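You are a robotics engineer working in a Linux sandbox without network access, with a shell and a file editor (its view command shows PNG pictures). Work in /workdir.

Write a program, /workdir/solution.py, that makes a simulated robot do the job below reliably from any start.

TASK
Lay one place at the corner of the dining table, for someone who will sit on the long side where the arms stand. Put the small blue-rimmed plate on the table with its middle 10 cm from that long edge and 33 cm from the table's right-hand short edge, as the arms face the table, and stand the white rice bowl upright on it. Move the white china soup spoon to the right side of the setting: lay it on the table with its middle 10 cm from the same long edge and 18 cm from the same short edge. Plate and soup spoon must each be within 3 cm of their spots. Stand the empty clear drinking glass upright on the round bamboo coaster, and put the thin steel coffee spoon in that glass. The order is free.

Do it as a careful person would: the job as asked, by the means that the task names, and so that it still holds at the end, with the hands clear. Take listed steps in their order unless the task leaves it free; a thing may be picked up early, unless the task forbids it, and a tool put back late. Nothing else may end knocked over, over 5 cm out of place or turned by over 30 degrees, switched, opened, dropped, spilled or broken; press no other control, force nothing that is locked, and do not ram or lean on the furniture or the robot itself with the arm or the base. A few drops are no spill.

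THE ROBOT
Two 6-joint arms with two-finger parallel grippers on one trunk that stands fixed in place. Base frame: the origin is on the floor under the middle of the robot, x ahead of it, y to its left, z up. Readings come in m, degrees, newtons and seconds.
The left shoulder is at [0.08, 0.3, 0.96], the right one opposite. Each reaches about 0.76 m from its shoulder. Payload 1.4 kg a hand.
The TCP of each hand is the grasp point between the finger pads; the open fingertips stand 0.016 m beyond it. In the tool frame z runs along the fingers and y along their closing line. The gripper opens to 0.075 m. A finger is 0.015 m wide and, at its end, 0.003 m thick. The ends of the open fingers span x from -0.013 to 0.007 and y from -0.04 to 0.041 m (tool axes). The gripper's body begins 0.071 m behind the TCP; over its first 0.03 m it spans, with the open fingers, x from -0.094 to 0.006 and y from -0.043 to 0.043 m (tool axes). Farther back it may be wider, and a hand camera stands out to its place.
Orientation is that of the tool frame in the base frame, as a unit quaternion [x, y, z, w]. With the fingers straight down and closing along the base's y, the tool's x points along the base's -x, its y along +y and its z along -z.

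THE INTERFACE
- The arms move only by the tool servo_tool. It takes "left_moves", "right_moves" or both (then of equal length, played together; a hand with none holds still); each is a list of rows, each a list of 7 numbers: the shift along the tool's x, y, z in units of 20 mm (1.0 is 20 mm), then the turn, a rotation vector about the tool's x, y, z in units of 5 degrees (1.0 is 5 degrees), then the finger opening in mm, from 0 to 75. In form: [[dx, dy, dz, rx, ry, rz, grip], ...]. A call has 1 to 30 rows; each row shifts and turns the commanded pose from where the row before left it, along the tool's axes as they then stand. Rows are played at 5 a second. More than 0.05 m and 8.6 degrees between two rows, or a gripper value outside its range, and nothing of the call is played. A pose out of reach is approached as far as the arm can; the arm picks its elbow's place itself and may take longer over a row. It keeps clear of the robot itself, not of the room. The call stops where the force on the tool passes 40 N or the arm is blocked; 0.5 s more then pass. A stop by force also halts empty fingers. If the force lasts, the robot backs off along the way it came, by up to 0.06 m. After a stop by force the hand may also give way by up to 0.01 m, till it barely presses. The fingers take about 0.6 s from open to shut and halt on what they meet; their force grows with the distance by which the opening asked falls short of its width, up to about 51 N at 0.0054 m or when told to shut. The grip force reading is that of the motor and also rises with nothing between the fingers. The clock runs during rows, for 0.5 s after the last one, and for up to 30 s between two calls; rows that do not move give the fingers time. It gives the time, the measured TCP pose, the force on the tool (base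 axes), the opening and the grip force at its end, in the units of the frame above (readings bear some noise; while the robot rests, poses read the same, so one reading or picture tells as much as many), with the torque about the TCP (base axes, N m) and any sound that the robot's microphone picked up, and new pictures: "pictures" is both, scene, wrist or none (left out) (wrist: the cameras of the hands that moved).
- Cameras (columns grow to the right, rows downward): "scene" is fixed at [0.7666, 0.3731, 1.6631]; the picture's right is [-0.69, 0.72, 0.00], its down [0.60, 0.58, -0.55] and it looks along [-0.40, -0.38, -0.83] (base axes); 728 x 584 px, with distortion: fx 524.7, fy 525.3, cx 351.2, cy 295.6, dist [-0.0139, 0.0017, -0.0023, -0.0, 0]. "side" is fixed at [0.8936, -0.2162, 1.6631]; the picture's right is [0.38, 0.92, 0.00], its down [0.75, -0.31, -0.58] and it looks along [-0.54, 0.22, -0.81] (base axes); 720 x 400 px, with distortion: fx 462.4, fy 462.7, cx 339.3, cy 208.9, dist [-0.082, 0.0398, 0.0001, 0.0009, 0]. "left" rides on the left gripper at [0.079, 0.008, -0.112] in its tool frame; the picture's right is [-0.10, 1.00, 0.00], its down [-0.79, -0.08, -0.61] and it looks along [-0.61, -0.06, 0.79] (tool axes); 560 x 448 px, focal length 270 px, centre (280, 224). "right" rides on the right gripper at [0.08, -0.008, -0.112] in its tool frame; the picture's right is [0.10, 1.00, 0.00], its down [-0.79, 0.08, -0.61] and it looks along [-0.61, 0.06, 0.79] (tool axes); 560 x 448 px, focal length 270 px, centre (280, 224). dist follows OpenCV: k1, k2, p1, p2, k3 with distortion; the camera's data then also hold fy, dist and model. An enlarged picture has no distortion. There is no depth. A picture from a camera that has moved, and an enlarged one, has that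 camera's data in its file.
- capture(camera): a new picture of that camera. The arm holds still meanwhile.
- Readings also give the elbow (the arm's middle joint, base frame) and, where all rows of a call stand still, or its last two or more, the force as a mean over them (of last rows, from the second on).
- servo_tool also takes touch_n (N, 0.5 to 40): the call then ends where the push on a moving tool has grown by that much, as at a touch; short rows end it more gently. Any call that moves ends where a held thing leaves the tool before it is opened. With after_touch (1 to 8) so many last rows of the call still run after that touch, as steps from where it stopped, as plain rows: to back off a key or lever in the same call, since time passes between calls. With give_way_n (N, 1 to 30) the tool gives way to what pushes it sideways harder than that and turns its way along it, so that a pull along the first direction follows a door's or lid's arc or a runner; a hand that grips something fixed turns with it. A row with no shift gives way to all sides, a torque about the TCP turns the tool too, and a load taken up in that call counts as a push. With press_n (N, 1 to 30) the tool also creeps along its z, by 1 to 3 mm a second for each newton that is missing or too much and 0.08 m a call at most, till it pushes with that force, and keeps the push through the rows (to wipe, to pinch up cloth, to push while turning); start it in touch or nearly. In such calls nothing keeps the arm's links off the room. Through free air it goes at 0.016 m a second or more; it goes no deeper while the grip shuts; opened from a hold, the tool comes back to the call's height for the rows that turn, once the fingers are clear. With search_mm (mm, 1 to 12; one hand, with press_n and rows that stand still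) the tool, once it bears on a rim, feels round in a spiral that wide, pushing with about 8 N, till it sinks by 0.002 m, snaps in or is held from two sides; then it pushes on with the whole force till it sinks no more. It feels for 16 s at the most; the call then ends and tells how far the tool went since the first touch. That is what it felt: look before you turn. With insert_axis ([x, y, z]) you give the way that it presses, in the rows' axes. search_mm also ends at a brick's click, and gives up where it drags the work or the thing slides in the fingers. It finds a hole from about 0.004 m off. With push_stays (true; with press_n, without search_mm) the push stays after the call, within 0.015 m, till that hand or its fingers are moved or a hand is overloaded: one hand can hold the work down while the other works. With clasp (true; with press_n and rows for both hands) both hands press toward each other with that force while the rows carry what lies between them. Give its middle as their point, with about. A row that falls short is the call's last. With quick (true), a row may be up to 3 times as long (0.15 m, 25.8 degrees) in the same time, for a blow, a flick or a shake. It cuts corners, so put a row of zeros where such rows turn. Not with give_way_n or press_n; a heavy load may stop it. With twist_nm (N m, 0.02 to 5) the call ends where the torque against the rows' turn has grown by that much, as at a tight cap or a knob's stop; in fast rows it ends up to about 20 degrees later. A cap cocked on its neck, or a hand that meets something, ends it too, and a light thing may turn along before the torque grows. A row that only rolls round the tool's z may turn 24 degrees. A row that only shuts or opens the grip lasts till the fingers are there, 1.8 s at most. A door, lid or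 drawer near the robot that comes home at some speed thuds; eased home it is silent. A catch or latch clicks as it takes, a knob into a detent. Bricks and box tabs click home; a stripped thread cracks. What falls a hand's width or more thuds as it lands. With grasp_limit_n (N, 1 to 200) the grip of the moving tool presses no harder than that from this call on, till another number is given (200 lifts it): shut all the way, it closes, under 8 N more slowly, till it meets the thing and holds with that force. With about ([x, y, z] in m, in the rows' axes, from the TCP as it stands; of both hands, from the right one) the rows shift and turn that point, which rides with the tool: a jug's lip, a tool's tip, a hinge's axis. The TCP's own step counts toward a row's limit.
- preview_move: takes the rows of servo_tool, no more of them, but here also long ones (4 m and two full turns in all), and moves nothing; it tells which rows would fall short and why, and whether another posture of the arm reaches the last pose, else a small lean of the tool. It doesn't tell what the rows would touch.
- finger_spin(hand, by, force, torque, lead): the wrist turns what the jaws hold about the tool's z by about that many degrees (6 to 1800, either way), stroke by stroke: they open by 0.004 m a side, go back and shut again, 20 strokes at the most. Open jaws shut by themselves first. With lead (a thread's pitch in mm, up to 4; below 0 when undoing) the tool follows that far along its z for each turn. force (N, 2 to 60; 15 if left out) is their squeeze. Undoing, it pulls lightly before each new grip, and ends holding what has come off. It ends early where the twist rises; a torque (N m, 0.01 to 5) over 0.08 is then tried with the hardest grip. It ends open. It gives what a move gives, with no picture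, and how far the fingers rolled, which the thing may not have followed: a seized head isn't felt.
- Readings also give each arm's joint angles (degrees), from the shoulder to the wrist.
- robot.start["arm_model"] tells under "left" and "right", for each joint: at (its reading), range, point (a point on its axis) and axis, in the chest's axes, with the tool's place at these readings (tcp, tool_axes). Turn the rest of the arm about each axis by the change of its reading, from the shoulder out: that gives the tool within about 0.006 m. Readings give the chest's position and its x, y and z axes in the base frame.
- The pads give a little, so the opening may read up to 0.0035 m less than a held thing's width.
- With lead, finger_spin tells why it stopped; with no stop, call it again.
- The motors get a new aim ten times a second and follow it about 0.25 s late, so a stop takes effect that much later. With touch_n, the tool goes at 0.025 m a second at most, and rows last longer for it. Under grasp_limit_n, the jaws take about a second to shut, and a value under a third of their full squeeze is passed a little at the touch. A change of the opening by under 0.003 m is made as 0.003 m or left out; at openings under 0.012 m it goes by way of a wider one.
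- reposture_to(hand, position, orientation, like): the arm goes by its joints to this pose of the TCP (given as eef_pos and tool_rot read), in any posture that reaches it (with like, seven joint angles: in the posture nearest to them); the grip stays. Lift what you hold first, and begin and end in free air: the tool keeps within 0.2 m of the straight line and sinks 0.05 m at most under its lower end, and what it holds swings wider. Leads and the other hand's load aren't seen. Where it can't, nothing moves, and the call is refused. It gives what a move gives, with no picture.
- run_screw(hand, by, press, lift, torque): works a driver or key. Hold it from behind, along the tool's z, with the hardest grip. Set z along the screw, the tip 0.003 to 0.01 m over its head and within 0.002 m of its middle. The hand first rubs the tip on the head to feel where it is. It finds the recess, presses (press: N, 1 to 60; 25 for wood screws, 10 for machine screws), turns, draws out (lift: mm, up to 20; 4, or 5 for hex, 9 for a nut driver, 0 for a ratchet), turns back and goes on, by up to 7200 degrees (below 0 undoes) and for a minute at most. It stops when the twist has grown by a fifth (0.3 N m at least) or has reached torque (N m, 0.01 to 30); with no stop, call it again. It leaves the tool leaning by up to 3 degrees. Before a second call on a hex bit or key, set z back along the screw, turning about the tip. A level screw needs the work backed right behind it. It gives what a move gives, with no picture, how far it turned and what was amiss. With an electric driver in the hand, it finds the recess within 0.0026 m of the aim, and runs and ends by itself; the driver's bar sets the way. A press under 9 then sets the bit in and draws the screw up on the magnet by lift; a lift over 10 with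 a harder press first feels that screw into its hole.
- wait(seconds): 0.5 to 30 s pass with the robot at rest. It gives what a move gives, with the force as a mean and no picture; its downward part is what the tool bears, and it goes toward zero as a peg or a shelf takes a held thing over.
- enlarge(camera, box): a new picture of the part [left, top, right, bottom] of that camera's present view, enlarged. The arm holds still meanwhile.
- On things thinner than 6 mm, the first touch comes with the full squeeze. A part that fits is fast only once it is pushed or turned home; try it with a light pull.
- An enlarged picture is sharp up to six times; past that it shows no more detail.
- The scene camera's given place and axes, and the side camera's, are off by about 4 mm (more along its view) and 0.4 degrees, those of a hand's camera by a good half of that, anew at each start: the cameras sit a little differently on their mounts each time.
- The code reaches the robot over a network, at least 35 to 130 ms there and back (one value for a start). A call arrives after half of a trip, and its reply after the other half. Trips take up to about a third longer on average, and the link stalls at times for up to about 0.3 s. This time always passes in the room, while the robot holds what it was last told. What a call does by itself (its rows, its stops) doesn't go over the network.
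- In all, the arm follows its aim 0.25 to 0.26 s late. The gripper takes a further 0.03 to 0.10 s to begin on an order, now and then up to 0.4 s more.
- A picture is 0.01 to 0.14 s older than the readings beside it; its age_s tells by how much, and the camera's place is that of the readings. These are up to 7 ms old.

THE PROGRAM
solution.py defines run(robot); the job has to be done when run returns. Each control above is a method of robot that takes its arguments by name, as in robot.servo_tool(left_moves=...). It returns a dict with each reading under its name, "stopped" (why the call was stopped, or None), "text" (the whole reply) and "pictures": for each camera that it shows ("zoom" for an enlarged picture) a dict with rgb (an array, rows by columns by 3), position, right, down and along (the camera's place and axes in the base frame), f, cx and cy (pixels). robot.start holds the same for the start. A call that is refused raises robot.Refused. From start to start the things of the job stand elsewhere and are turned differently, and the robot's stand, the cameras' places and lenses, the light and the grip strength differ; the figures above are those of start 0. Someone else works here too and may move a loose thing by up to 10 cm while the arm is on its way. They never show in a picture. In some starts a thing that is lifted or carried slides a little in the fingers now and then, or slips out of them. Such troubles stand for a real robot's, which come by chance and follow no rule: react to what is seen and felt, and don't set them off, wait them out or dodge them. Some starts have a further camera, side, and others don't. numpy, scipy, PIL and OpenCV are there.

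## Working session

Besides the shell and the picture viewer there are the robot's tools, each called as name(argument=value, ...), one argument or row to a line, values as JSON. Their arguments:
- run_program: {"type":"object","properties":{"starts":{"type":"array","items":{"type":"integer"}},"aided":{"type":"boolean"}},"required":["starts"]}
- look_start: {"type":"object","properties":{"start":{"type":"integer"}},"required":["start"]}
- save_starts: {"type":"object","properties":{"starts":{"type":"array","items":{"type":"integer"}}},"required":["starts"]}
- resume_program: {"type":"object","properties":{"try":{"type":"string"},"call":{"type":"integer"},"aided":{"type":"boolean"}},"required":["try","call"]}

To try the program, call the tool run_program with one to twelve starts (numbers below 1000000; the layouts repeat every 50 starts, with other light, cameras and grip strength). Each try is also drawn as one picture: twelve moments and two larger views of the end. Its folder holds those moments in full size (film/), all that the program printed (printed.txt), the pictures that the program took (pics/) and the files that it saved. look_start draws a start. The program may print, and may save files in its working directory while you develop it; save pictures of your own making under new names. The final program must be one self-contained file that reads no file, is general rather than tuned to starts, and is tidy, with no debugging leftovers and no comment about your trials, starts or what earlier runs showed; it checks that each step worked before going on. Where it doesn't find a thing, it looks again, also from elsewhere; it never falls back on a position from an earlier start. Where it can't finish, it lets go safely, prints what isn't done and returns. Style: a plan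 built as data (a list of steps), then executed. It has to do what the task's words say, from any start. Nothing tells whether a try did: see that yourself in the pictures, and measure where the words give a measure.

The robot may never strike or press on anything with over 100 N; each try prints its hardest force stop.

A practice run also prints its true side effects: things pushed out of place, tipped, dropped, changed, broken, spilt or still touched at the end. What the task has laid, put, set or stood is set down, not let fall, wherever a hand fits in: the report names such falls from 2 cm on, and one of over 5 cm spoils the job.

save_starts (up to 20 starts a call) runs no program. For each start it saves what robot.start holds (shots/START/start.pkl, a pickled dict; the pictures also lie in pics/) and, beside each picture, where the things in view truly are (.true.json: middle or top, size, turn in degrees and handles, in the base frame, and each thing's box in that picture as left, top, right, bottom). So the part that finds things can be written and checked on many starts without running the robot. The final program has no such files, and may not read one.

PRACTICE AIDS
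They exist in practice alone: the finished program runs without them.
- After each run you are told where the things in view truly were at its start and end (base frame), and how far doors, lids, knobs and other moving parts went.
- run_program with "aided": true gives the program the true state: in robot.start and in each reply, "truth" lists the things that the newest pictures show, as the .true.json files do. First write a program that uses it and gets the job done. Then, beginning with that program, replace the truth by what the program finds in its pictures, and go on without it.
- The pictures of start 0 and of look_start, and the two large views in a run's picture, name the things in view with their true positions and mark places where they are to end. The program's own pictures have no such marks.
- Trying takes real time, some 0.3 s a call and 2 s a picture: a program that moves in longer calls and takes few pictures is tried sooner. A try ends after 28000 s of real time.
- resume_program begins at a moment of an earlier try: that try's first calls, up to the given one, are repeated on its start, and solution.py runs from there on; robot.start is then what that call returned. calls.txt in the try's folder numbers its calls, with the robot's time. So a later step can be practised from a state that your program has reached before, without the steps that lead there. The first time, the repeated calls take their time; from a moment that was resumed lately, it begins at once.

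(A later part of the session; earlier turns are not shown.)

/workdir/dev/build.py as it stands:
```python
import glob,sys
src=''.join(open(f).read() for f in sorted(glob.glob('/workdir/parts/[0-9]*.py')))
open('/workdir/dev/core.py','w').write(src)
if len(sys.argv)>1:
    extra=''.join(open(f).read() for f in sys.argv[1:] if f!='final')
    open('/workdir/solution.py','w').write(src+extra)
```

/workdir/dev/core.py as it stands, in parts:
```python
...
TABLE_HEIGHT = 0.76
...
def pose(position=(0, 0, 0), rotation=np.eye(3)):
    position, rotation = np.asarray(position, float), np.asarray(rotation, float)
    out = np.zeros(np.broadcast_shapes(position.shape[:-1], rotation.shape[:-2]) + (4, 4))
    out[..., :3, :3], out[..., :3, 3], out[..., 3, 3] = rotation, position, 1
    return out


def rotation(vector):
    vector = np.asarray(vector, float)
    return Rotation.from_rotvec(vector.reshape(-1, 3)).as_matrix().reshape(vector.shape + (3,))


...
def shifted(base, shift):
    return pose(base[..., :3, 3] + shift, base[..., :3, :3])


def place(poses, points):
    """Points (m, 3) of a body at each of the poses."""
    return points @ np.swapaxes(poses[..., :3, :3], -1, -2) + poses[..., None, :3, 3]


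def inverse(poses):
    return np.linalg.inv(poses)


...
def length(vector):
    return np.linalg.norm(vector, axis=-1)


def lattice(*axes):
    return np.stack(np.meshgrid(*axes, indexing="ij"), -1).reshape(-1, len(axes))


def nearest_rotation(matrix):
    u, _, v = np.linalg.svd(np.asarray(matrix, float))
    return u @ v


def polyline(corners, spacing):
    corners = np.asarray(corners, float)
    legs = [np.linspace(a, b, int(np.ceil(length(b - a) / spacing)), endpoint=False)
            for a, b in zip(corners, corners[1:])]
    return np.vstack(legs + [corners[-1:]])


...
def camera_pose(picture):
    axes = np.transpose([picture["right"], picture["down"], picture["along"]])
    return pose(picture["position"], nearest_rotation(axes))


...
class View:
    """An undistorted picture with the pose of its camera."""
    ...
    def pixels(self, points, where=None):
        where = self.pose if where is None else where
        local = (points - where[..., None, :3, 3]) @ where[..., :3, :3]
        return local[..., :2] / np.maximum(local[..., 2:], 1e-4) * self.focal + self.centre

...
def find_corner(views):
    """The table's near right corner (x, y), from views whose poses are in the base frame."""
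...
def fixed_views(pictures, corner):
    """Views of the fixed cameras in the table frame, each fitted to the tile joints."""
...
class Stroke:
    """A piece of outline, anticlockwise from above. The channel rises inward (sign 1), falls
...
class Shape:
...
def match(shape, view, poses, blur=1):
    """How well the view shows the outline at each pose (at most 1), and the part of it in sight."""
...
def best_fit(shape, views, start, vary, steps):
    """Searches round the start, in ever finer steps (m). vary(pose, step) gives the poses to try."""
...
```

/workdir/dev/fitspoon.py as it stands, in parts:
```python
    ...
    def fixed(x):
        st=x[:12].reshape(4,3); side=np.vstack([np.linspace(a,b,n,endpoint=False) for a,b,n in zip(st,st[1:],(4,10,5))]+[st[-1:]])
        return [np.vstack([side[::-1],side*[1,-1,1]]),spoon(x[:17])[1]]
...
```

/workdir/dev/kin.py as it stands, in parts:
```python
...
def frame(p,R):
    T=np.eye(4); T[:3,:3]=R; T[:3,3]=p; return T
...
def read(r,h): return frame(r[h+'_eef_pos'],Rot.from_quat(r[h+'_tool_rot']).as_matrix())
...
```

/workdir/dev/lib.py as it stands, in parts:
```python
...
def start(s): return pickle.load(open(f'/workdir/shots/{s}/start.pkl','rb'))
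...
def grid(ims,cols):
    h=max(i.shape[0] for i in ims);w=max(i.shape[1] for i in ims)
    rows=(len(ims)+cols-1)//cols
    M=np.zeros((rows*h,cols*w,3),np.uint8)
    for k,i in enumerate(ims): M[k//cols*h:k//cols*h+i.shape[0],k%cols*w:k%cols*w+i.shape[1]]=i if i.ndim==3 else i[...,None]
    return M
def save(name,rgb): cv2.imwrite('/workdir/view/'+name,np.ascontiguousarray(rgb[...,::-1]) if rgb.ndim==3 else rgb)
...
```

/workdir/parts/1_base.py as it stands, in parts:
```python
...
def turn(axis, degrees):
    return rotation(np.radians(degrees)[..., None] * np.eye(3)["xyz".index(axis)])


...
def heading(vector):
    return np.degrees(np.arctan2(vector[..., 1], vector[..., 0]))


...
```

View /workdir/view/z2.png

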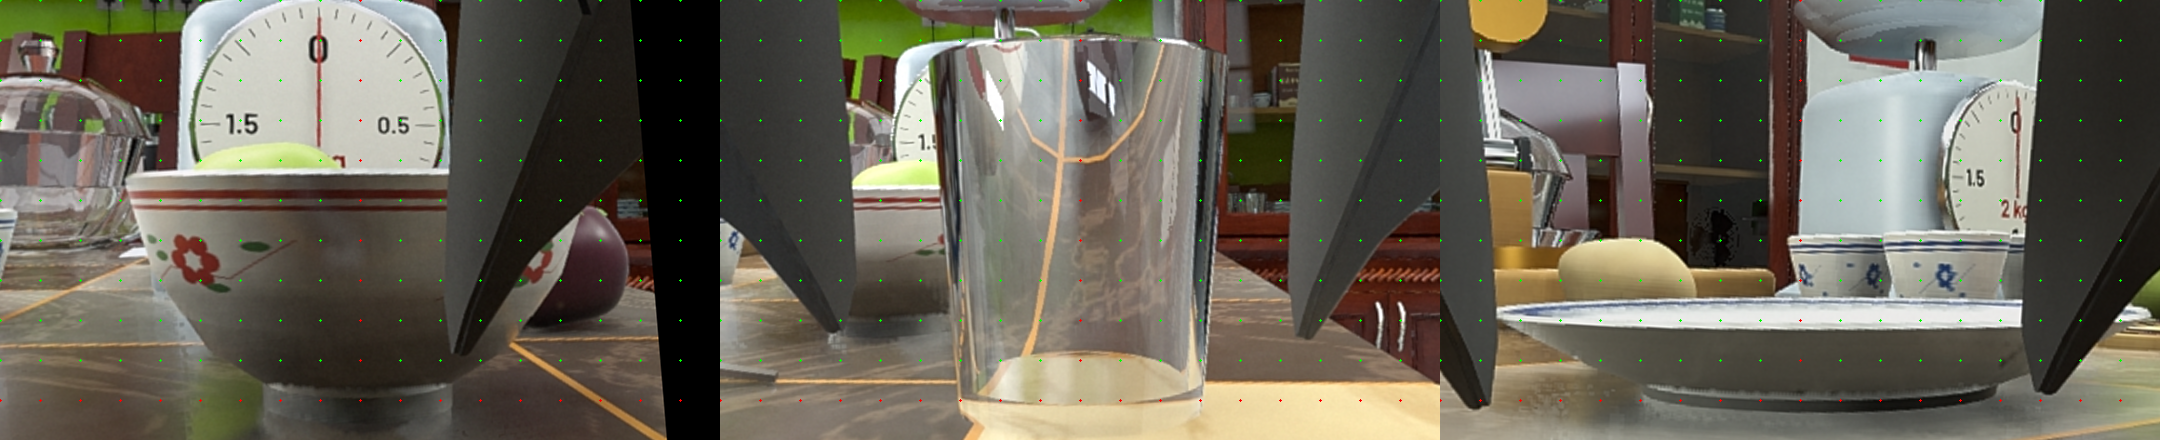

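```bash
cd /workdir && python -c "
import sys; sys.path.insert(0,'dev')
import lib,cv2,glob
ims=[cv2.imread(f'runs/004_start0/pics/{n}_zoom.png')[...,::-1] for n in ['006','008','010','013','014','016']]
print([i.shape for i in ims])
ims=[cv2.resize(i,None,fx=560/i.shape[1],fy=560/i.shape[1]) for i in ims]
lib.save('g.png',lib.grid(ims,3))"
```

```text
[(399, 720, 3), (399, 720, 3), (399, 720, 3), (399, 720, 3), (581, 728, 3), (399, 720, 3)]
```

View /workdir/view/g.png

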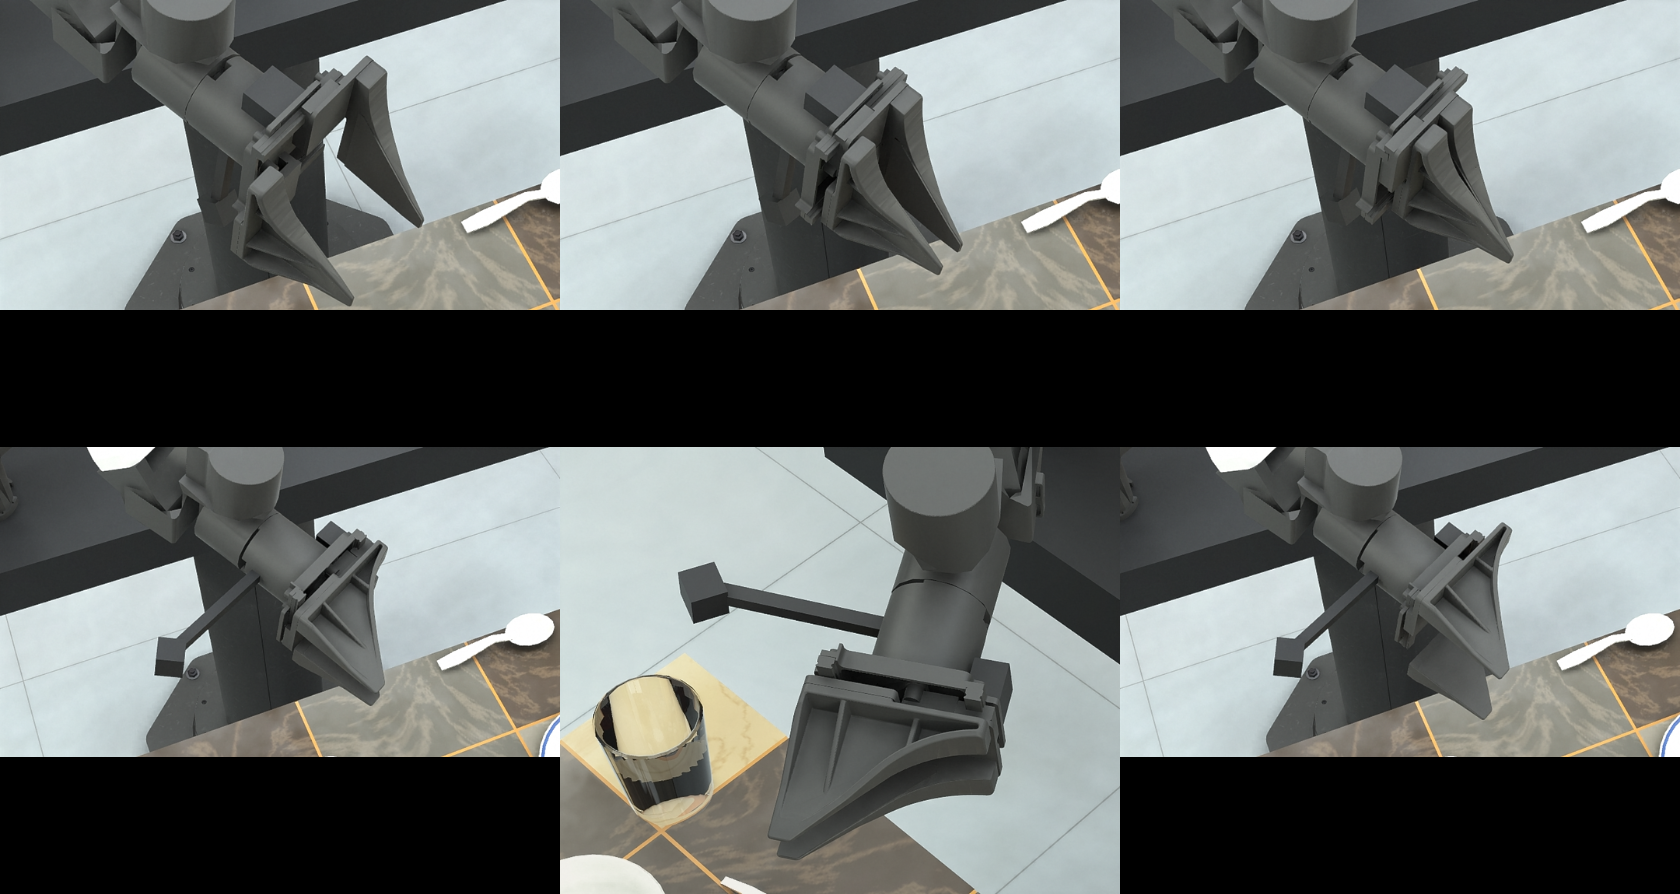

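```bash
cd /workdir && cat > parts/4_linkage.py <<'EOF'
# ---------------------------------------------------------------------------------------------
# An arm's joints, and where they truly put the hand. Angles are in radians.
# ---------------------------------------------------------------------------------------------

JOINTS = [0, 1, 3, 4, 5, 6]
LEAST_BEND = np.radians(12)


def unit(vector):
    return vector / (length(vector)[..., None] + 1e-12)


def spin(axis, angles):
    return rotation(np.asarray(angles)[..., None] * axis)


def turned(rotations, vectors):
    return (rotations @ vectors[..., None])[..., 0]


def angle_about(axis, a, b):
    return np.arctan2(np.cross(a, b) @ axis, (a * b).sum(-1) - (a @ axis) * (b @ axis))


class Linkage:
    """The arm as its motors know it: a yaw joint, three pitch joints, wrist yaw and roll."""

    def __init__(self, model, chest):
        self.axes = unit(np.array(model["axis"])[JOINTS]) @ chest[:3, :3].T
        self.points = place(chest, np.array(model["point"])[JOINTS])
        self.home = np.radians(model["at"])[JOINTS]
        self.limits = np.radians(model["range"])[JOINTS].T
        self.tcp = chest @ pose(model["tcp"], nearest_rotation(np.transpose(model["tool_axes"])))

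    def motions(self, angles):
        """How each link has moved from its home."""
        turns = rotation((angles - self.home)[..., None] * self.axes)
        own = pose(self.points - turned(turns, self.points), turns)
        return list(itertools.accumulate(np.moveaxis(own, -3, 0), np.matmul))

    def tool(self, angles):
        return self.motions(angles)[-1] @ self.tcp

    def solve(self, tools):
        """The joint angles for the tool poses, and how far they stay from their limits."""
        (yaw, pitch, _, _, swing, roll), (base, shoulder, elbow, hinge, _, hub) = self.axes, self.points
        wrist = hub + roll * ((self.points[4] - hub) @ roll)
        motion = tools @ inverse(self.tcp)
        reach = place(motion, wrist[None])[..., 0, :] - base
        yawed = angle_about(yaw, wrist - base, reach)
        back = spin(yaw, -yawed)
        rest = back @ motion[..., :3, :3]
        fingers = rest @ roll
        pitched = angle_about(pitch, swing, np.cross(pitch, fingers) * (swing @ np.cross(pitch, roll)))
        swung = angle_about(swing, roll, turned(spin(pitch, -pitched), fingers))
        rolled = angle_about(roll, swing, spin(swing, -swung) @ spin(pitch, -pitched) @ rest @ swing)
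        span = turned(back, reach) + base - spin(pitch, pitched) @ (wrist - hinge) - shoulder
        upper, fore = elbow - shoulder, hinge - elbow
        cosine = (length(span) ** 2 - upper @ upper - fore @ fore) / (2 * length(upper) * length(fore))
        bend = np.arccos(np.clip(cosine, -1, 1))
        bent = bend - angle_about(pitch, upper, fore)
        raised = angle_about(pitch, upper + spin(pitch, bent) @ fore, span)
        angles = self.home + np.stack([yawed, raised, bent, pitched - raised - bent, swung, rolled], -1)
        margin = np.minimum(angles - self.limits[0], self.limits[1] - angles).min(-1)
        return angles, np.minimum(margin, bend - LEAST_BEND)


EOF
python dev/build.py && cat > dev/t_ik.py <<'EOF'
import sys,time; sys.path.insert(0,'/workdir/dev')
import lib
from core import *
np.set_printoptions(precision=3,suppress=True,linewidth=200)
for s in (0,5):
  d=lib.start(s)
  for h in ('left','right'):
    L=Linkage(d['arm_model'][h],pose(d['chest position'],np.transpose(d['chest axes'])))
    q=L.home+np.random.uniform(-1,1,(5000,6))*np.radians([60,40,55,25,60,110])
    T=L.tool(q); t=time.time(); q2,m=L.solve(T); dt=time.time()-t
    T2=L.tool(q2)
    print(h,np.percentile(abs(np.degrees(q2-q)).max(1),[50,90,100]),np.percentile(length((T2-T)[:,:3,3])*1e3,[50,90,100]),dt, L.solve(T[0]))
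import pickle
L=pickle.load(open('/workdir/runs/003_start0/log.pkl','rb'))
print([(k,list(r['pictures'])) for k,B,r in L])
EOF
python dev/t_ik.py; python - <<'EOF'
import sys; sys.path.insert(0,'/workdir/dev')
import lib, numpy as np
print([ (np.round(lib.start(s)['chest position'],3).tolist()) for s in range(0,40,4)])
print([ (np.round(lib.start(s)['left_eef_pos'],3).tolist()) for s in range(0,40,4)])
EOF
```

```text
left [0.008 0.017 0.032] [0.039 0.062 0.085] 0.004857301712036133 (array([-0.162,  0.628,  1.725,  1.068,  0.624, -0.767]), np.float64(0.46835081974423143))
right [0.006 0.009 0.018] [0.013 0.018 0.027] 0.004620552062988281 (array([-0.229,  0.701,  2.004,  1.468,  1.916,  1.634]), np.float64(0.06800808268925063))
left [0.003 0.007 0.014] [0.01  0.015 0.018] 0.004779338836669922 (array([-0.208,  1.05 ,  1.12 ,  1.13 ,  1.343,  1.254]), np.float64(0.4060593853190211))
right [0.006 0.013 0.027] [0.022 0.032 0.045] 0.004655599594116211 (array([-0.755,  0.581,  1.44 ,  0.873,  1.372, -1.893]), np.float64(0.16612140814754106))
[('start', ['scene', 'right', 'left', 'side']), ('left', []), ('left', []), ('left', []), ('right', []), ('right', []), ('right', []), ('right', ['right']), ('right', ['right']), ('right', ['right']), ('right', ['right']), ('right', ['right']), ('right', ['right']), ('right', ['right']), ('right', ['right']), ('right', ['right']), ('right', ['right']), ('right', ['right']), ('right', ['right']), ('right', ['right']), ('right', ['right']), ('right', ['right']), ('right', ['right']), ('right', ['right']), ('right', ['right']), ('right', ['right']), ('right', []), ('left', ['left']), ('left', ['left']), ('left', ['left']), ('left', ['left']), ('left', ['left']), ('left', ['left']), ('left', ['left']), ('left', ['left']), ('left', ['left']), ('left',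 ['left']), ('left', ['left']), ('left', ['left']), ('left', ['left']), ('left', ['left']), ('left', ['left']), ('left', ['left']), ('left', ['left']), ('left', ['left']), ('left', ['left']), ('left', []), ('scene', ['scene']), ('zoom', ['zoom']), ('zoom', ['zoom']), ('zoom', ['zoom']), ('zoom', ['zoom']), ('zoom', ['zoom']), ('side', ['side']), ('zoom', ['zoom']), ('zoom', ['zoom']), ('zoom', ['zoom']), ('zoom', ['zoom']), ('zoom', ['zoom'])]
[[-0.0, 0.0, 0.96], [-0.0, -0.0, 0.96], [0.0, 0.0, 0.96], [-0.0, -0.0, 0.96], [0.0, 0.0, 0.96], [-0.0, -0.0, 0.96], [0.0, -0.0, 0.96], [-0.0, -0.0, 0.96], [0.0, 0.0, 0.96], [-0.0, 0.0, 0.96]]
[[0.397, 0.299, 0.885], [0.397, 0.302, 0.886], [0.398, 0.303, 0.886], [0.398, 0.3, 0.885], [0.393, 0.3, 0.891], [0.397, 0.303, 0.884], [0.398, 0.3, 0.886], [0.397, 0.299, 0.886], [0.397, 0.3, 0.885], [0.398, 0.298, 0.885]]
```

```bash
cd /workdir && cat > dev/fingeredge.py <<'EOF'
import sys; sys.path.insert(0,'/workdir/dev')
import lib
from core import *
np.set_printoptions(precision=4,suppress=True,linewidth=200)
for h in ('right','left'):
    M=[]
    for s in range(40):
        d=lib.start(s); T=pose(d[h+'_eef_pos'],Rotation.from_quat(d[h+'_tool_rot']).as_matrix())
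        M.append(inverse(T)@camera_pose(d['pictures'][h]))
    M=np.array(M); m=M.mean(0); m[:3,:3]=nearest_rotation(m[:3,:3]); print(h,m,M.std(0)[:3,3],[ (lib.start(s)['pictures'][h]['f'],lib.start(s)['pictures'][h]['cx']) for s in range(5)])
    if h=='right':
        for px in [(208.3,183.7),(212,195),(209.3,231.7),(202,283),(204,187),(183.3,210),(140,241.7),(352,194.7),(344.3,211.7),(343,231.7),(343.7,283),(356.7,198.3),(383.3,231),(420,265)]:
            r=m[:3,:3]@np.array([(px[0]-279.5)/269.6,(px[1]-223.5)/269.6,1]); o=m[:3,3]
            print(px,'x=.005',o+r*(0.005-o[0])/r[0],'|y|=.0375',o+r*(np.sign(r[1])*0.0375-o[1])/r[1])
EOF
python dev/fingeredge.py
```

```text
right [[ 0.0977 -0.787  -0.6092  0.0797]
 [ 0.9952  0.0771  0.06   -0.0077]
 [-0.0002 -0.6121  0.7908 -0.1126]
 [ 0.      0.      0.      1.    ]] [0.0012 0.001  0.0002] [(269.6, 280.0), (269.6, 280.0), (269.6, 280.0), (269.6, 280.0), (269.6, 280.0)]
(208.3, 183.7) x=.005 [ 0.005  -0.0385  0.0142] |y|=.0375 [ 0.0075 -0.0375  0.0099]
(212, 195) x=.005 [ 0.005  -0.0345  0.0034] |y|=.0375 [-0.0034 -0.0375  0.0166]
(209.3, 231.7) x=.005 [ 0.005  -0.03   -0.0251] |y|=.0375 [-0.02   -0.0375  0.0043]
(202, 283) x=.005 [ 0.005  -0.027  -0.0522] |y|=.0375 [-0.0359 -0.0375 -0.0192]
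(204, 187) x=.005 [ 0.005  -0.04    0.0105] |y|=.0375 [ 0.0108 -0.0375  0.001 ]
(183.3, 210) x=.005 [ 0.005  -0.0446 -0.0112] |y|=.0375 [ 0.0194 -0.0375 -0.0307]
(140, 241.7) x=.005 [ 0.005  -0.0548 -0.0341] |y|=.0375 [ 0.0324 -0.0375 -0.063 ]
(352, 194.7) x=.005 [0.005  0.0401 0.0155] |y|=.0375 [0.009  0.0375 0.0086]
(344.3, 211.7) x=.005 [ 0.005   0.0324 -0.0019] |y|=.0375 [-0.0046  0.0375  0.0123]
(343, 231.7) x=.005 [ 0.005   0.0286 -0.0181] |y|=.0375 [-0.0133  0.0375  0.005 ]
(343.7, 283) x=.005 [ 0.005   0.0231 -0.0482] |y|=.0375 [-0.0297  0.0375 -0.0182]
(356.7, 198.3) x=.005 [0.005  0.042  0.0121] |y|=.0375 [0.0117 0.0375 0.0009]
(383.3, 231) x=.005 [ 0.005   0.0483 -0.0153] |y|=.0375 [ 0.0194  0.0375 -0.0341]
(420, 265) x=.005 [ 0.005   0.0572 -0.0361] |y|=.0375 [ 0.0276  0.0375 -0.0593]
left [[-0.0975 -0.787  -0.6092  0.0795]
 [ 0.9952 -0.0772 -0.0596  0.0078]
 [-0.0001 -0.6121  0.7908 -0.1114]
 [ 0.      0.      0.      1.    ]] [0.0002 0.0003 0.0002] [(269.6, 280.0), (269.6, 280.0), (269.6, 280.0), (269.6, 280.0), (269.6, 280.0)]
```

View /workdir/view/f.png

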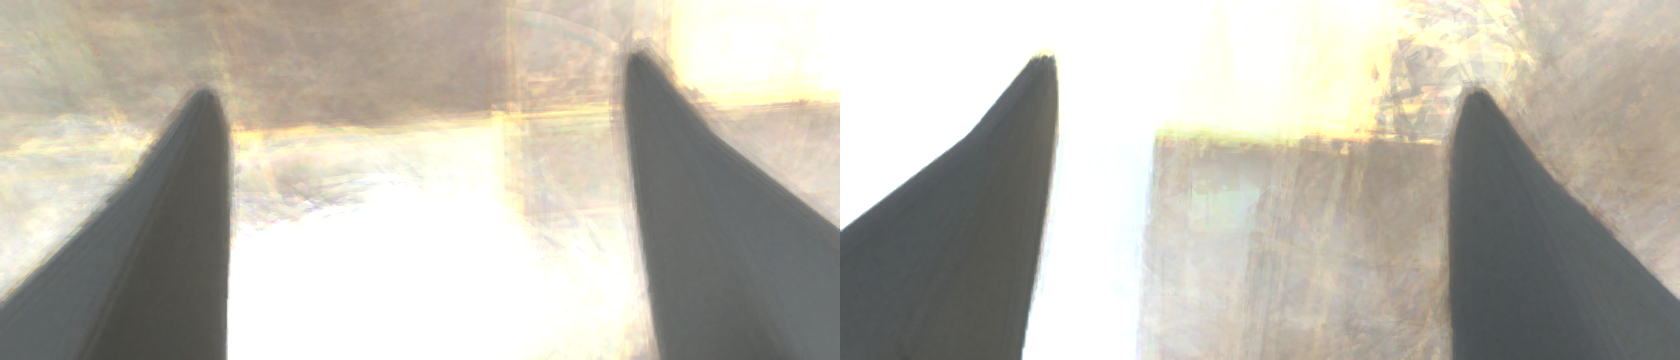

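```bash
cd /workdir && cat > parts/5_hand.py <<'EOF'
# ---------------------------------------------------------------------------------------------
# The hand's shape, in the tool frame
# ---------------------------------------------------------------------------------------------

FULLY_OPEN = 0.075
FINGERTIP = 0.016
# Cross-sections of a finger: (z, x of its slanted back, thickness). Its front is at x = 0.005.
FINGER = np.array([(FINGERTIP, -0.004, 0.003), (0.004, -0.016, 0.005), (-0.013, -0.029, 0.009),
                   (-0.035, -0.047, 0.018), (-0.057, -0.090, 0.024), (-0.068, -0.090, 0.025)])
FINGER_FRONT = 0.005
BODY = lattice(np.linspace(-0.094, 0.006, 5), np.linspace(-0.043, 0.043, 5), [-0.071, -0.101])
# An open fingertip as the hand's camera sees it.
FINGER_OUTLINE = polyline([(-0.033, 0, -0.019), (-0.016, 0, 0.004), (-0.004, 0, 0.0145), (0.005, 0.0017, 0.0153),
                           (0.005, 0.0035, 0.0113), (0.005, 0.009, -0.013), (0.005, 0.0185, -0.035)],
                          0.002) + [0, FULLY_OPEN / 2, 0]
FINGERS = Shape([Stroke(FINGER_OUTLINE, "grey"), Stroke(FINGER_OUTLINE[::-1] * [1, -1, 1], "grey")], 0, None)


def finger_points(opening):
    """Points along the edges of the two fingers."""
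    edges = [polyline([(x, y, z) for x, y, z in np.broadcast(back, side, FINGER[:, 0])], 0.012)
             for back in (FINGER_FRONT, FINGER[:, 1]) for side in (0, FINGER[:, 2])]
    finger = np.vstack(edges) + [0, opening / 2, 0]
    return finger, finger * [1, -1, 1]


def balls(points, radius):
    return np.c_[points, np.broadcast_to(radius, len(points))]


def hand_balls(opening, camera):
    """Balls (x, y, z, radius) that outline the fingers, the body, the wrist and the camera."""
    return np.vstack([
        balls(np.vstack([*finger_points(opening), BODY]), 0),
        balls(lattice([-0.044], [0], np.arange(-0.12, -0.23, -0.025)), 0.036),
        balls(polyline([(0, 0, camera[2]), camera], 0.015), 0.008),
        balls([camera], 0.02)])


def fit_mount(view):
    """The camera's true place on the hand, from a view of the open fingers in the tool frame."""
    shifts = lattice(*[np.arange(-4, 5)] * 3)
    fingers = best_fit(FINGERS, [view], pose(), lambda at, step: shifted(at, shifts * step), (0.0012, 0.0004))
    return inverse(fingers) @ view.pose


EOF
python dev/build.py && cat > dev/t_mount.py <<'EOF'
import sys; sys.path.insert(0,'/workdir/dev')
import lib
from core import *
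np.set_printoptions(precision=2,suppress=True,linewidth=200)
ims=[]
for h in ('right','left'):
    D=[]
    for s in range(40):
        d=lib.start(s); T=pose(d[h+'_eef_pos'],Rotation.from_quat(d[h+'_tool_rot']).as_matrix())
        M=inverse(T)@camera_pose(d['pictures'][h]); v=View(d['pictures'][h],M)
        v.pose=fit_mount(v); sc=match(FINGERS,v,pose()[None])[0][0]
        D.append(np.r_[(v.pose-M)[:3,3]*1e3,sc,M[:3,3]*1e3,d[h+'_gripper_width']*1e3])
        im=cv2.resize(d['pictures'][h]['rgb'][165:285,140:420],None,fx=2,fy=2,interpolation=cv2.INTER_CUBIC)
        for st in FINGERS.outline:
            for p in v.pixels(st.points): cv2.circle(im,tuple(np.round((p+.5-[140,165])*2-.5).astype(int).tolist()),1,(255,0,0),-1)
        ims.append((sc,im))
    D=np.array(D); print(h,D.mean(0),D.std(0),D.min(0),D.max(0),sep='\n')
ims.sort(key=lambda a:a[0])
lib.save('g.png',lib.grid([i for _,i in ims[:6]+ims[40:43]],3))
EOF
python dev/t_mount.py
```

```text
right
[  -0.56   -0.03    0.36    0.06   79.65   -7.71 -112.6    74.99]
[3.65 5.17 3.84 0.03 1.21 1.03 0.19 0.07]
[  -6.4    -6.4    -6.4    -0.     77.18   -9.6  -113.17   74.9 ]
[   6.4     6.4     6.      0.11   81.33   -5.85 -112.21   75.2 ]
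left
[  -1.04    2.02   -0.84    0.06   79.47    7.78 -111.42   74.99]
[3.17 4.91 3.83 0.03 0.23 0.26 0.18 0.07]
[  -6.4    -6.4    -6.4     0.01   78.88    7.19 -111.87   74.9 ]
[   5.2     6.4     6.4     0.14   79.82    8.46 -111.     75.2 ]
```

View /workdir/view/g.png

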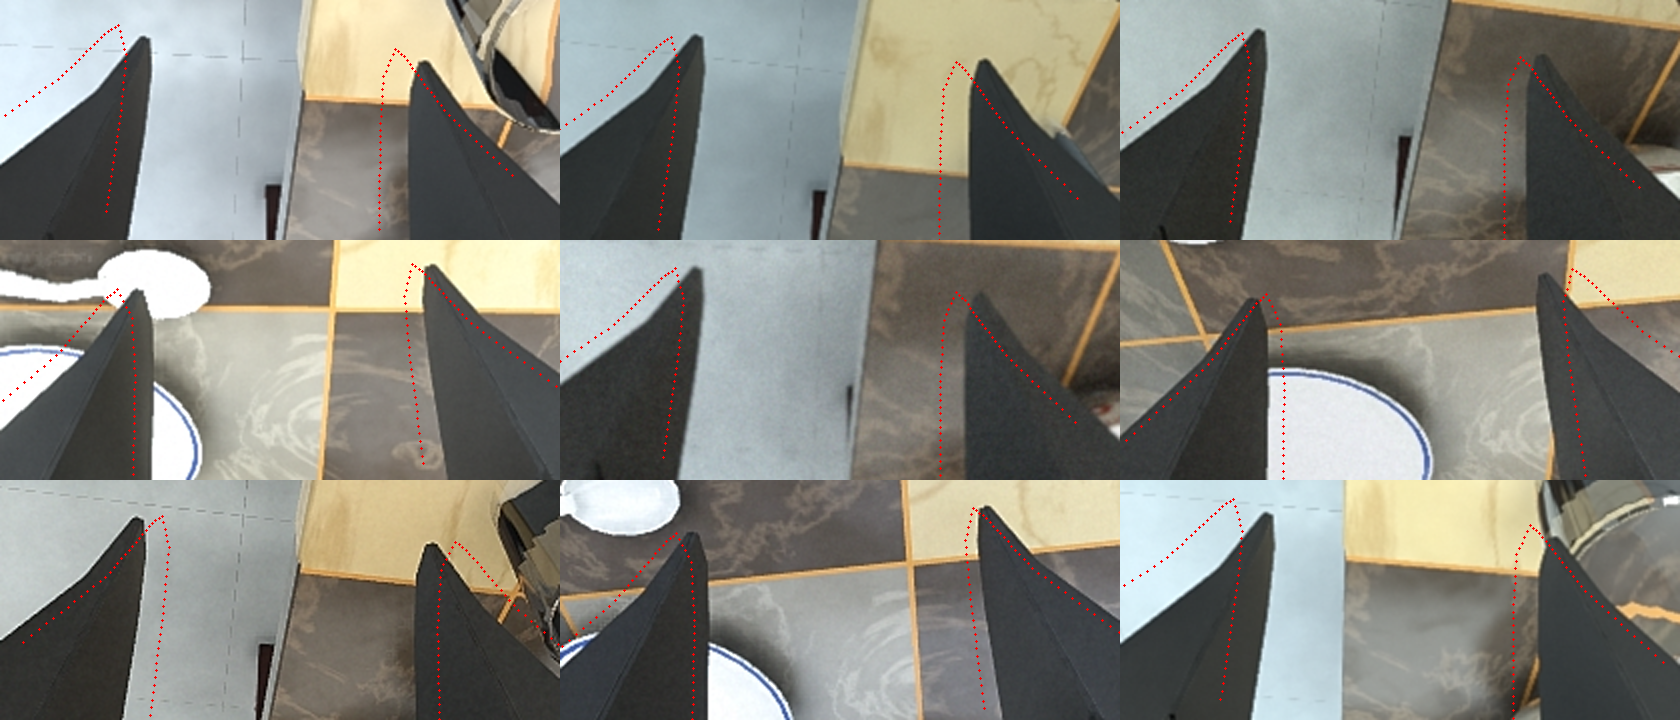

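```bash
cd /workdir && sed -i 's/Stroke(FINGER_OUTLINE, "grey"), Stroke(FINGER_OUTLINE\[::-1\] \* \[1, -1, 1\], "grey")/Stroke(FINGER_OUTLINE[::-1], "grey"), Stroke(FINGER_OUTLINE * [1, -1, 1], "grey")/' parts/5_hand.py && python dev/build.py && python dev/t_mount.py
```

```text
right
[  -0.46   -0.39    0.71    0.81   79.65   -7.71 -112.6    74.99]
[2.63 1.56 2.58 0.07 1.21 1.03 0.19 0.07]
[  -4.4    -3.6    -3.6     0.62   77.18   -9.6  -113.17   74.9 ]
[   5.2     2.4     5.6     0.93   81.33   -5.85 -112.21   75.2 ]
left
[  -0.5     0.09   -0.36    0.84   79.47    7.78 -111.42   74.99]
[1.96 1.41 2.09 0.03 0.23 0.26 0.18 0.07]
[  -5.2    -2.8    -5.2     0.76   78.88    7.19 -111.87   74.9 ]
[   3.6     4.      6.4     0.91   79.82    8.46 -111.     75.2 ]
```

View /workdir/view/g.png

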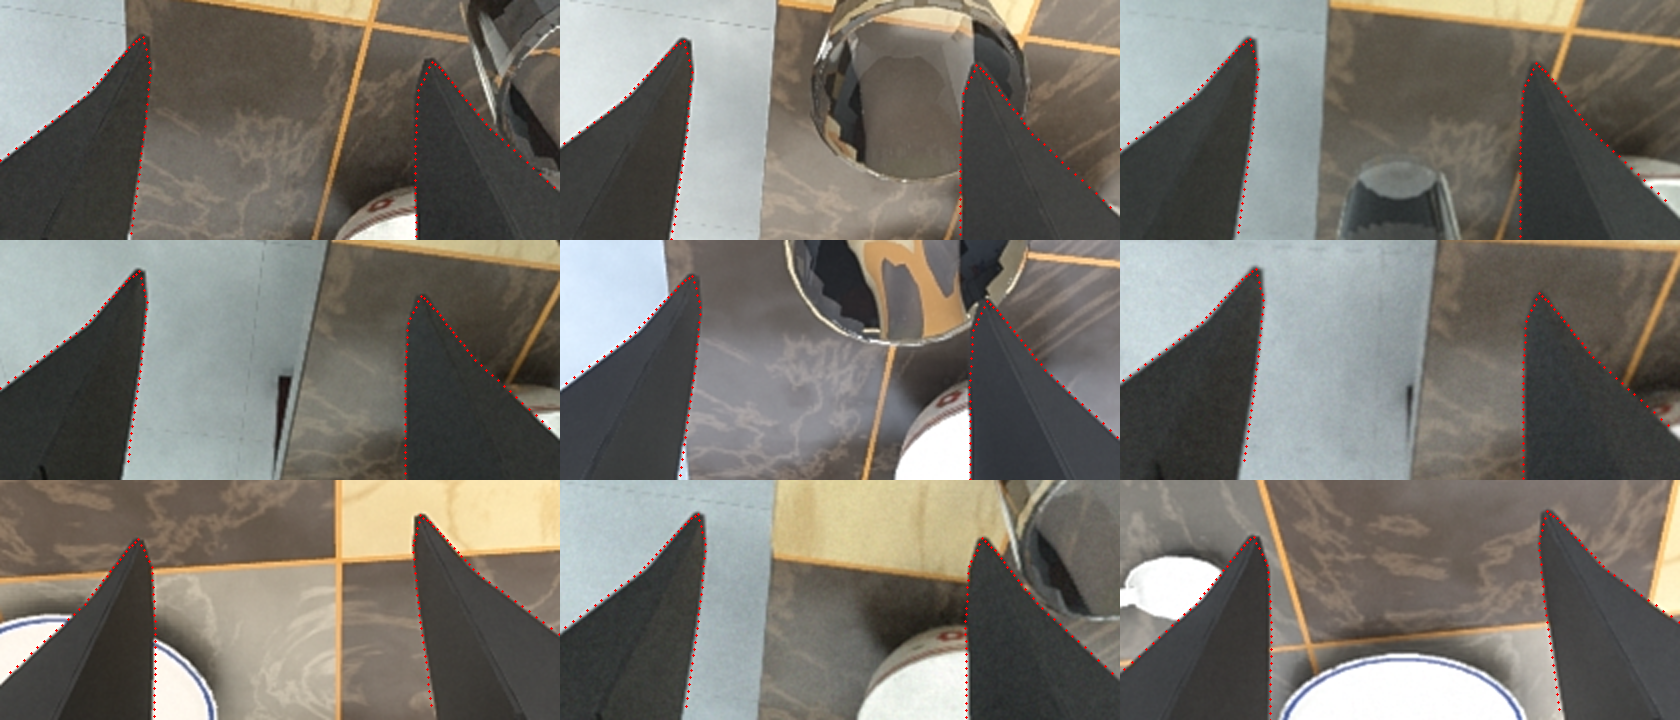

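```bash
cd /workdir && python - <<'EOF'
import re
s=open('parts/5_hand.py').read()
s=s.replace("""    shifts = lattice(*[np.arange(-4, 5)] * 3)
    fingers = best_fit(FINGERS, [view], pose(), lambda at, step: shifted(at, shifts * step), (0.0012, 0.0004))
""","""    shifts = lattice(*[np.arange(-4, 5)] * 3) * [1, 1, 2] @ view.pose[:3, :3].T
    fingers = best_fit(FINGERS, [view], pose(), lambda at, step: shifted(at, shifts * step), (0.0012, 0.0005, 0.0002))
""")
open('parts/5_hand.py','w').write(s)
EOF
cat > dev/x_gather.py <<'EOF'

import pickle
PLAY = np.radians([0.2, 0.65, 0.4, 0.4, 0.25, 0.25])
def aimed(azimuth, tilt, roll=0):
    return turn("z", azimuth) @ turn("y", -np.asarray(tilt)) @ np.diag([-1., 1, -1]) @ turn("z", roll)

class A0:
    def __init__(s, robot, side, to_table, log):
        s.robot, s.side, s.to_table, s.log = robot, side, to_table, log
        st = robot.start
        s.L = Linkage(st["arm_model"][side], to_table @ pose(st["chest position"], np.transpose(st["chest axes"])))
        s.note(st); s.aim = s.q.copy(); s.lead = np.zeros(6)
    def note(s, r):
        s.read = s.to_table @ pose(r[s.side + "_eef_pos"], Rotation.from_quat(r[s.side + "_tool_rot"]).as_matrix())
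        s.q = s.L.solve(s.read)[0]
    def drive(s, goal, tag, **k):
        a, b = s.L.tool(s.q), s.L.tool(goal)
        n = int(np.ceil(max(length((a - b)[:3, 3]) / 0.02, np.degrees(np.abs(goal - s.q).sum()) / 7, 1e-3)))
        sag = s.aim - s.q - s.lead; aims = []; last = s.q; q0 = s.q
        for q in np.linspace(s.q, goal, n + 1)[1:]:
            s.lead = np.clip(s.lead + 20 * (q - last), -PLAY, PLAY); last = q; aims.append(q + s.lead + sag)
        P = s.L.tool(np.array([s.aim] + aims)); st = inverse(P[:-1]) @ P[1:]
        rows = np.c_[st[:, :3, 3] / 0.02, Rotation.from_matrix(st[:, :3, :3]).as_rotvec(degrees=True) / 5, np.full(n, 75)]
        for i in range(0, n, 30):
            r = s.robot.servo_tool(**{s.side + "_moves": rows[i:i + 30].tolist()}, **(k if i + 30 >= n else {}))
            if r["stopped"] or any("reach" in key for key in r): print("STOP", r["stopped"], r["text"][-300:])
        s.aim = aims[-1]; s.note(r)
        s.log.append(dict(side=s.side, tag=tag, q0=q0, goal=goal, q=s.q, aim=s.aim, lead=s.lead, read=s.read, pic=r["pictures"].get(s.side), force=r[s.side + "_ft_force"]))

def run(robot):
    st = robot.start; fixed = {k: p for k, p in st["pictures"].items() if k in ("scene", "side")}
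    corner = find_corner([View(p, camera_pose(p)) for p in fixed.values()])
    to_table = pose([*-corner, -TABLE_HEIGHT]); log = []
    arms = {h: A0(robot, h, to_table, log) for h in ("left", "right")}
    rng = np.random.default_rng(int(abs(st["left_ft_force"][0] * 100)) + int(corner[0] * 1000))
    def park(a):
        sgn = 1 if a.side == "left" else -1
        a.drive(a.L.solve(shifted(a.read, [0, 0, 0.08]))[0], "up")
        a.drive(a.L.solve(to_table @ pose([0.27, sgn * 0.42, 1.06], aimed(-sgn * 35, 30)))[0], "park", pictures="wrist")
    for a in arms.values(): park(a)
    zooms = {}
    for name, v in fixed_views(fixed, corner).items():
        px = v.pixels(lattice([-0.01, 0.32], [-0.01, 0.74], [0, 0.09])); size = v.rgb.shape[1::-1]
        box = np.r_[np.clip(px.min(0), 0, size), np.clip(px.max(0), 0, size)].round().astype(int).tolist()
        zooms[name] = robot.enlarge(camera=name, box=box)["pictures"]["zoom"]; print(name, box, zooms[name]["rgb"].shape, zooms[name]["f"])
    for a in arms.values():
        base = a.L.points[0]; n = 0
        while n < 14:
            p = np.array([rng.uniform(0.0, 0.22), rng.uniform(0.1, 0.55), rng.uniform(0.17, 0.22)])
            T = pose(p, aimed(heading(p - base) + rng.uniform(-30, 30), rng.uniform(0, 50), rng.choice([0, 0, 90, -90]) + rng.uniform(-20, 20)))
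            q, m = a.L.solve(T)
            if m < 0.15 or a.L.tool(np.linspace(a.q, q, 20))[:, 2, 3].min() < 0.15: continue
            n += 1
            a.drive(q, "go"); a.drive(q, "fix"); a.drive(q, "fix2", pictures="wrist")
            if n % 4 == 0:
                q = a.L.solve(shifted(T, rng.normal(0, 0.003, 3)))[0]
                a.drive(q, "small"); a.drive(q, "smallfix", pictures="wrist")
        park(a)
    pickle.dump(dict(start=dict(st), corner=corner, log=log, zooms=zooms), open("log.pkl", "wb"))
EOF
python dev/build.py dev/x_gather.py && python dev/t_mount.py | head -3
```

```text
right
[  -0.44   -0.41    0.6     0.81   79.65   -7.71 -112.6    74.99]
[2.61 1.57 2.63 0.07 1.21 1.03 0.19 0.07]
```

run_program(
  starts=[2,7,25],
  aided=true,
)

```text
start 2: the program ran to its end; ended at 259 s after 119 calls; force stops 0; side effects: none; picture: runs/006_start2/film.png
truly, at the start (base frame, m): small plate middle [0.566, 0.271, 0.771], turned -179.0 degrees; dining table top [0.495, 0.67, 0.76], turned 0.0 degrees; child rice bowl middle [0.567, -0.181, 0.788], turned 14.0 degrees; china spoon middle [0.38, 0.186, 0.769], turned 90.0 degrees; juice glass middle [0.417, -0.239, 0.803], turned 106.0 degrees; bamboo coaster middle [0.6, 0.03, 0.763], turned 0.0 degrees; coffee spoon middle [0.466, -0.016, 0.765], turned 149.0 degrees; mangosteen middle [0.71, -0.24, 0.782], turned 0.0 degrees; filled dough ball middle [0.715, 0.22, 0.78], turned 0.0 degrees; guava middle [0.71, -0.13, 0.793], turned 0.0 degrees; stone mortar middle [0.75, 0.38, 0.796], turned 0.0 degrees; tea cup middle [0.685, 0.08, 0.783], turned 0.0 degrees; tea cup middle [0.685, 0.01, 0.783], turned 80.0 degrees; tea cup middle [0.753, 0.08, 0.783], turned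 40.0 degrees
truly, at the end (base frame, m): small plate middle [0.566, 0.271, 0.771], turned -179.0 degrees; dining table top [0.495, 0.67, 0.76], turned 0.0 degrees; child rice bowl middle [0.567, -0.181, 0.788], turned 14.0 degrees; china spoon middle [0.38, 0.186, 0.769], turned 90.0 degrees; juice glass middle [0.417, -0.239, 0.803], turned 106.0 degrees; bamboo coaster middle [0.6, 0.03, 0.763], turned 0.0 degrees; coffee spoon middle [0.466, -0.016, 0.765], turned 149.0 degrees
truly, parts that move: scale needle turns from 0 (shut) to 360 (open) degrees: 0.2 at the start, 0.2 to 0.2 on the way, 0.2 at the end; scale pan slides from -2 (shut) to 22 (open) mm: 0 at the start, 0 to 0 on the way, 0 at the end
scene [0, 310, 710, 570] (581, 728, 3) 748.7
side [200, 167, 436, 350] (399, 720, 3) 1116.5
STOP None 0.0749
right_gripper_force: 0.1
right_joint angles: [-40.7, -10.2, 0.0, 95.3, 86.2, 61.1, -73.2]
right_elbow: [0.0401, -0.2819, 1.2199]
left joints allow a turn about the tool's z of: [40.0, -170.0]
chest position: [0.0001, 0.0, 0.9602]
chest axes: [[1.0, 0.0, 0.0], [0.0, 1.0, 0.0], [0.0, 0.0, 1.0]]
STOP None out of reach, approached as far as the arm can: row 5 (row 5: joint 4 at its end (1 is at the shoulder); short by 0.01 m and 0.0 degrees)
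right joints allow a turn about the tool's z of: [20.0, 0.0]
chest position: [0.0001, 0.0, 0.9602]
chest axes: [[1.0, 0.0, 0.0], [0.0, 1.0, 0.0], [0.0, 0.0, 1.0]]
STOP None  reach, approached as far as the arm can: row 26 (row 26: joint 4 at its end (1 is at the shoulder); short by 0.01 m and 2.0 degrees)
right joints allow a turn about the tool's z of: [100.0, -140.0]
chest position: [0.0001, 0.0, 0.9602]
chest axes: [[1.0, 0.0, 0.0], [0.0, 1.0, 0.0], [0.0, 0.0, 1.0]]

start 7: the program ran to its end; ended at 220 s after 111 calls; force stops 0; side effects: none; picture: runs/006_start7/film.png
truly, at the start (base frame, m): small plate middle [0.552, 0.279, 0.771], turned -180.0 degrees; dining table top [0.495, 0.72, 0.76], turned 0.0 degrees; child rice bowl middle [0.595, -0.097, 0.788], turned 88.0 degrees; china spoon middle [0.408, 0.271, 0.769], turned 90.0 degrees; juice glass middle [0.423, -0.227, 0.803], turned -150.0 degrees; bamboo coaster middle [0.6, 0.08, 0.763], turned 0.0 degrees; coffee spoon middle [0.42, 0.001, 0.765], turned -173.0 degrees; filled dough ball middle [0.715, 0.27, 0.78], turned 0.0 degrees; mangosteen middle [0.71, -0.19, 0.782], turned 0.0 degrees; tea cup middle [0.685, 0.13, 0.783], turned 0.0 degrees; stone mortar middle [0.75, 0.43, 0.796], turned 0.0 degrees; tea cup middle [0.685, 0.06, 0.783], turned 80.0 degrees; guava middle [0.71, -0.08, 0.793], turned 0.0 degrees; tea cup middle [0.753, 0.13, 0.783], turned 40.0 degrees; tea cup middle [0.753, 0.06, 0.783], turned 120.0 degrees
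truly, at the end (base frame, m): small plate middle [0.552, 0.279, 0.771], turned -180.0 degrees; dining table top [0.495, 0.72, 0.76], turned 0.0 degrees; child rice bowl middle [0.595, -0.097, 0.788], turned 88.0 degrees; china spoon middle [0.408, 0.271, 0.769], turned 90.0 degrees; juice glass middle [0.423, -0.227, 0.803], turned -150.0 degrees; bamboo coaster middle [0.6, 0.08, 0.763], turned 0.0 degrees; coffee spoon middle [0.42, 0.001, 0.765], turned -173.0 degrees
truly, parts that move: scale needle turns from 0 (shut) to 360 (open) degrees: 0.2 at the start, 0.2 to 0.2 on the way, 0.2 at the end; scale pan slides from -2 (shut) to 22 (open) mm: 0 at the start, 0 to 0 on the way, 0 at the end
scene [137, 201, 728, 584] (581, 728, 3) 854.8
side [188, 161, 502, 400] (399, 720, 3) 567.4

start 25: the program ran to its end; ended at 267 s after 117 calls; force stops 0; side effects: none; picture: runs/006_start25/film.png
truly, at the start (base frame, m): small plate middle [0.539, 0.198, 0.771], turned -88.0 degrees; child rice bowl middle [0.58, -0.186, 0.788], turned 162.0 degrees; china spoon middle [0.416, 0.092, 0.769], turned 90.0 degrees; juice glass middle [0.441, -0.248, 0.803], turned -81.0 degrees; bamboo coaster middle [0.6, 0.03, 0.763], turned 0.0 degrees; coffee spoon middle [0.448, -0.011, 0.765], turned -7.0 degrees; mangosteen middle [0.71, -0.24, 0.782], turned 0.0 degrees; filled dough ball middle [0.715, 0.22, 0.78], turned 0.0 degrees; guava middle [0.71, -0.13, 0.793], turned 0.0 degrees; stone mortar middle [0.75, 0.38, 0.796], turned 0.0 degrees; tea cup middle [0.685, 0.08, 0.783], turned 0.0 degrees; tea cup middle [0.685, 0.01, 0.783], turned 80.0 degrees; tea cup middle [0.753, 0.08, 0.783], turned 40.0 degrees
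truly, at the end (base frame, m): small plate middle [0.539, 0.198, 0.771], turned -88.0 degrees; dining table top [0.495, 0.67, 0.76], turned 0.0 degrees; child rice bowl middle [0.58, -0.186, 0.788], turned 162.0 degrees; china spoon middle [0.416, 0.092, 0.769], turned 90.0 degrees; juice glass middle [0.441, -0.248, 0.803], turned -81.0 degrees; bamboo coaster middle [0.6, 0.03, 0.763], turned 0.0 degrees; coffee spoon middle [0.448, -0.011, 0.765], turned -7.0 degrees; mangosteen middle [0.71, -0.24, 0.782], turned 0.0 degrees; guava middle [0.71, -0.13, 0.793], turned 0.0 degrees; tea cup middle [0.685, 0.01, 0.783], turned 80.0 degrees
truly, parts that move: scale needle turns from 0 (shut) to 360 (open) degrees: 0.2 at the start, 0.2 to 0.2 on the way, 0.2 at the end; scale pan slides from -2 (shut) to 22 (open) mm: 0 at the start, 0 to 0 on the way, 0 at the end
scene [14, 303, 728, 584] (581, 728, 3) 720.4
side [174, 149, 497, 400] (399, 720, 3) 802.2
STOP None  of reach, approached as far as the arm can: row 6 (row 6: joint 4 at its end (1 is at the shoulder); short by 0.014 m and 1.0 degrees)
right joints allow a turn about the tool's z of: [140.0, -90.0]
chest position: [0.0001, -0.0, 0.96]
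chest axes: [[1.0, 0.0, 0.0], [0.0, 1.0, 0.0], [0.0, 0.0, 1.0]]
```

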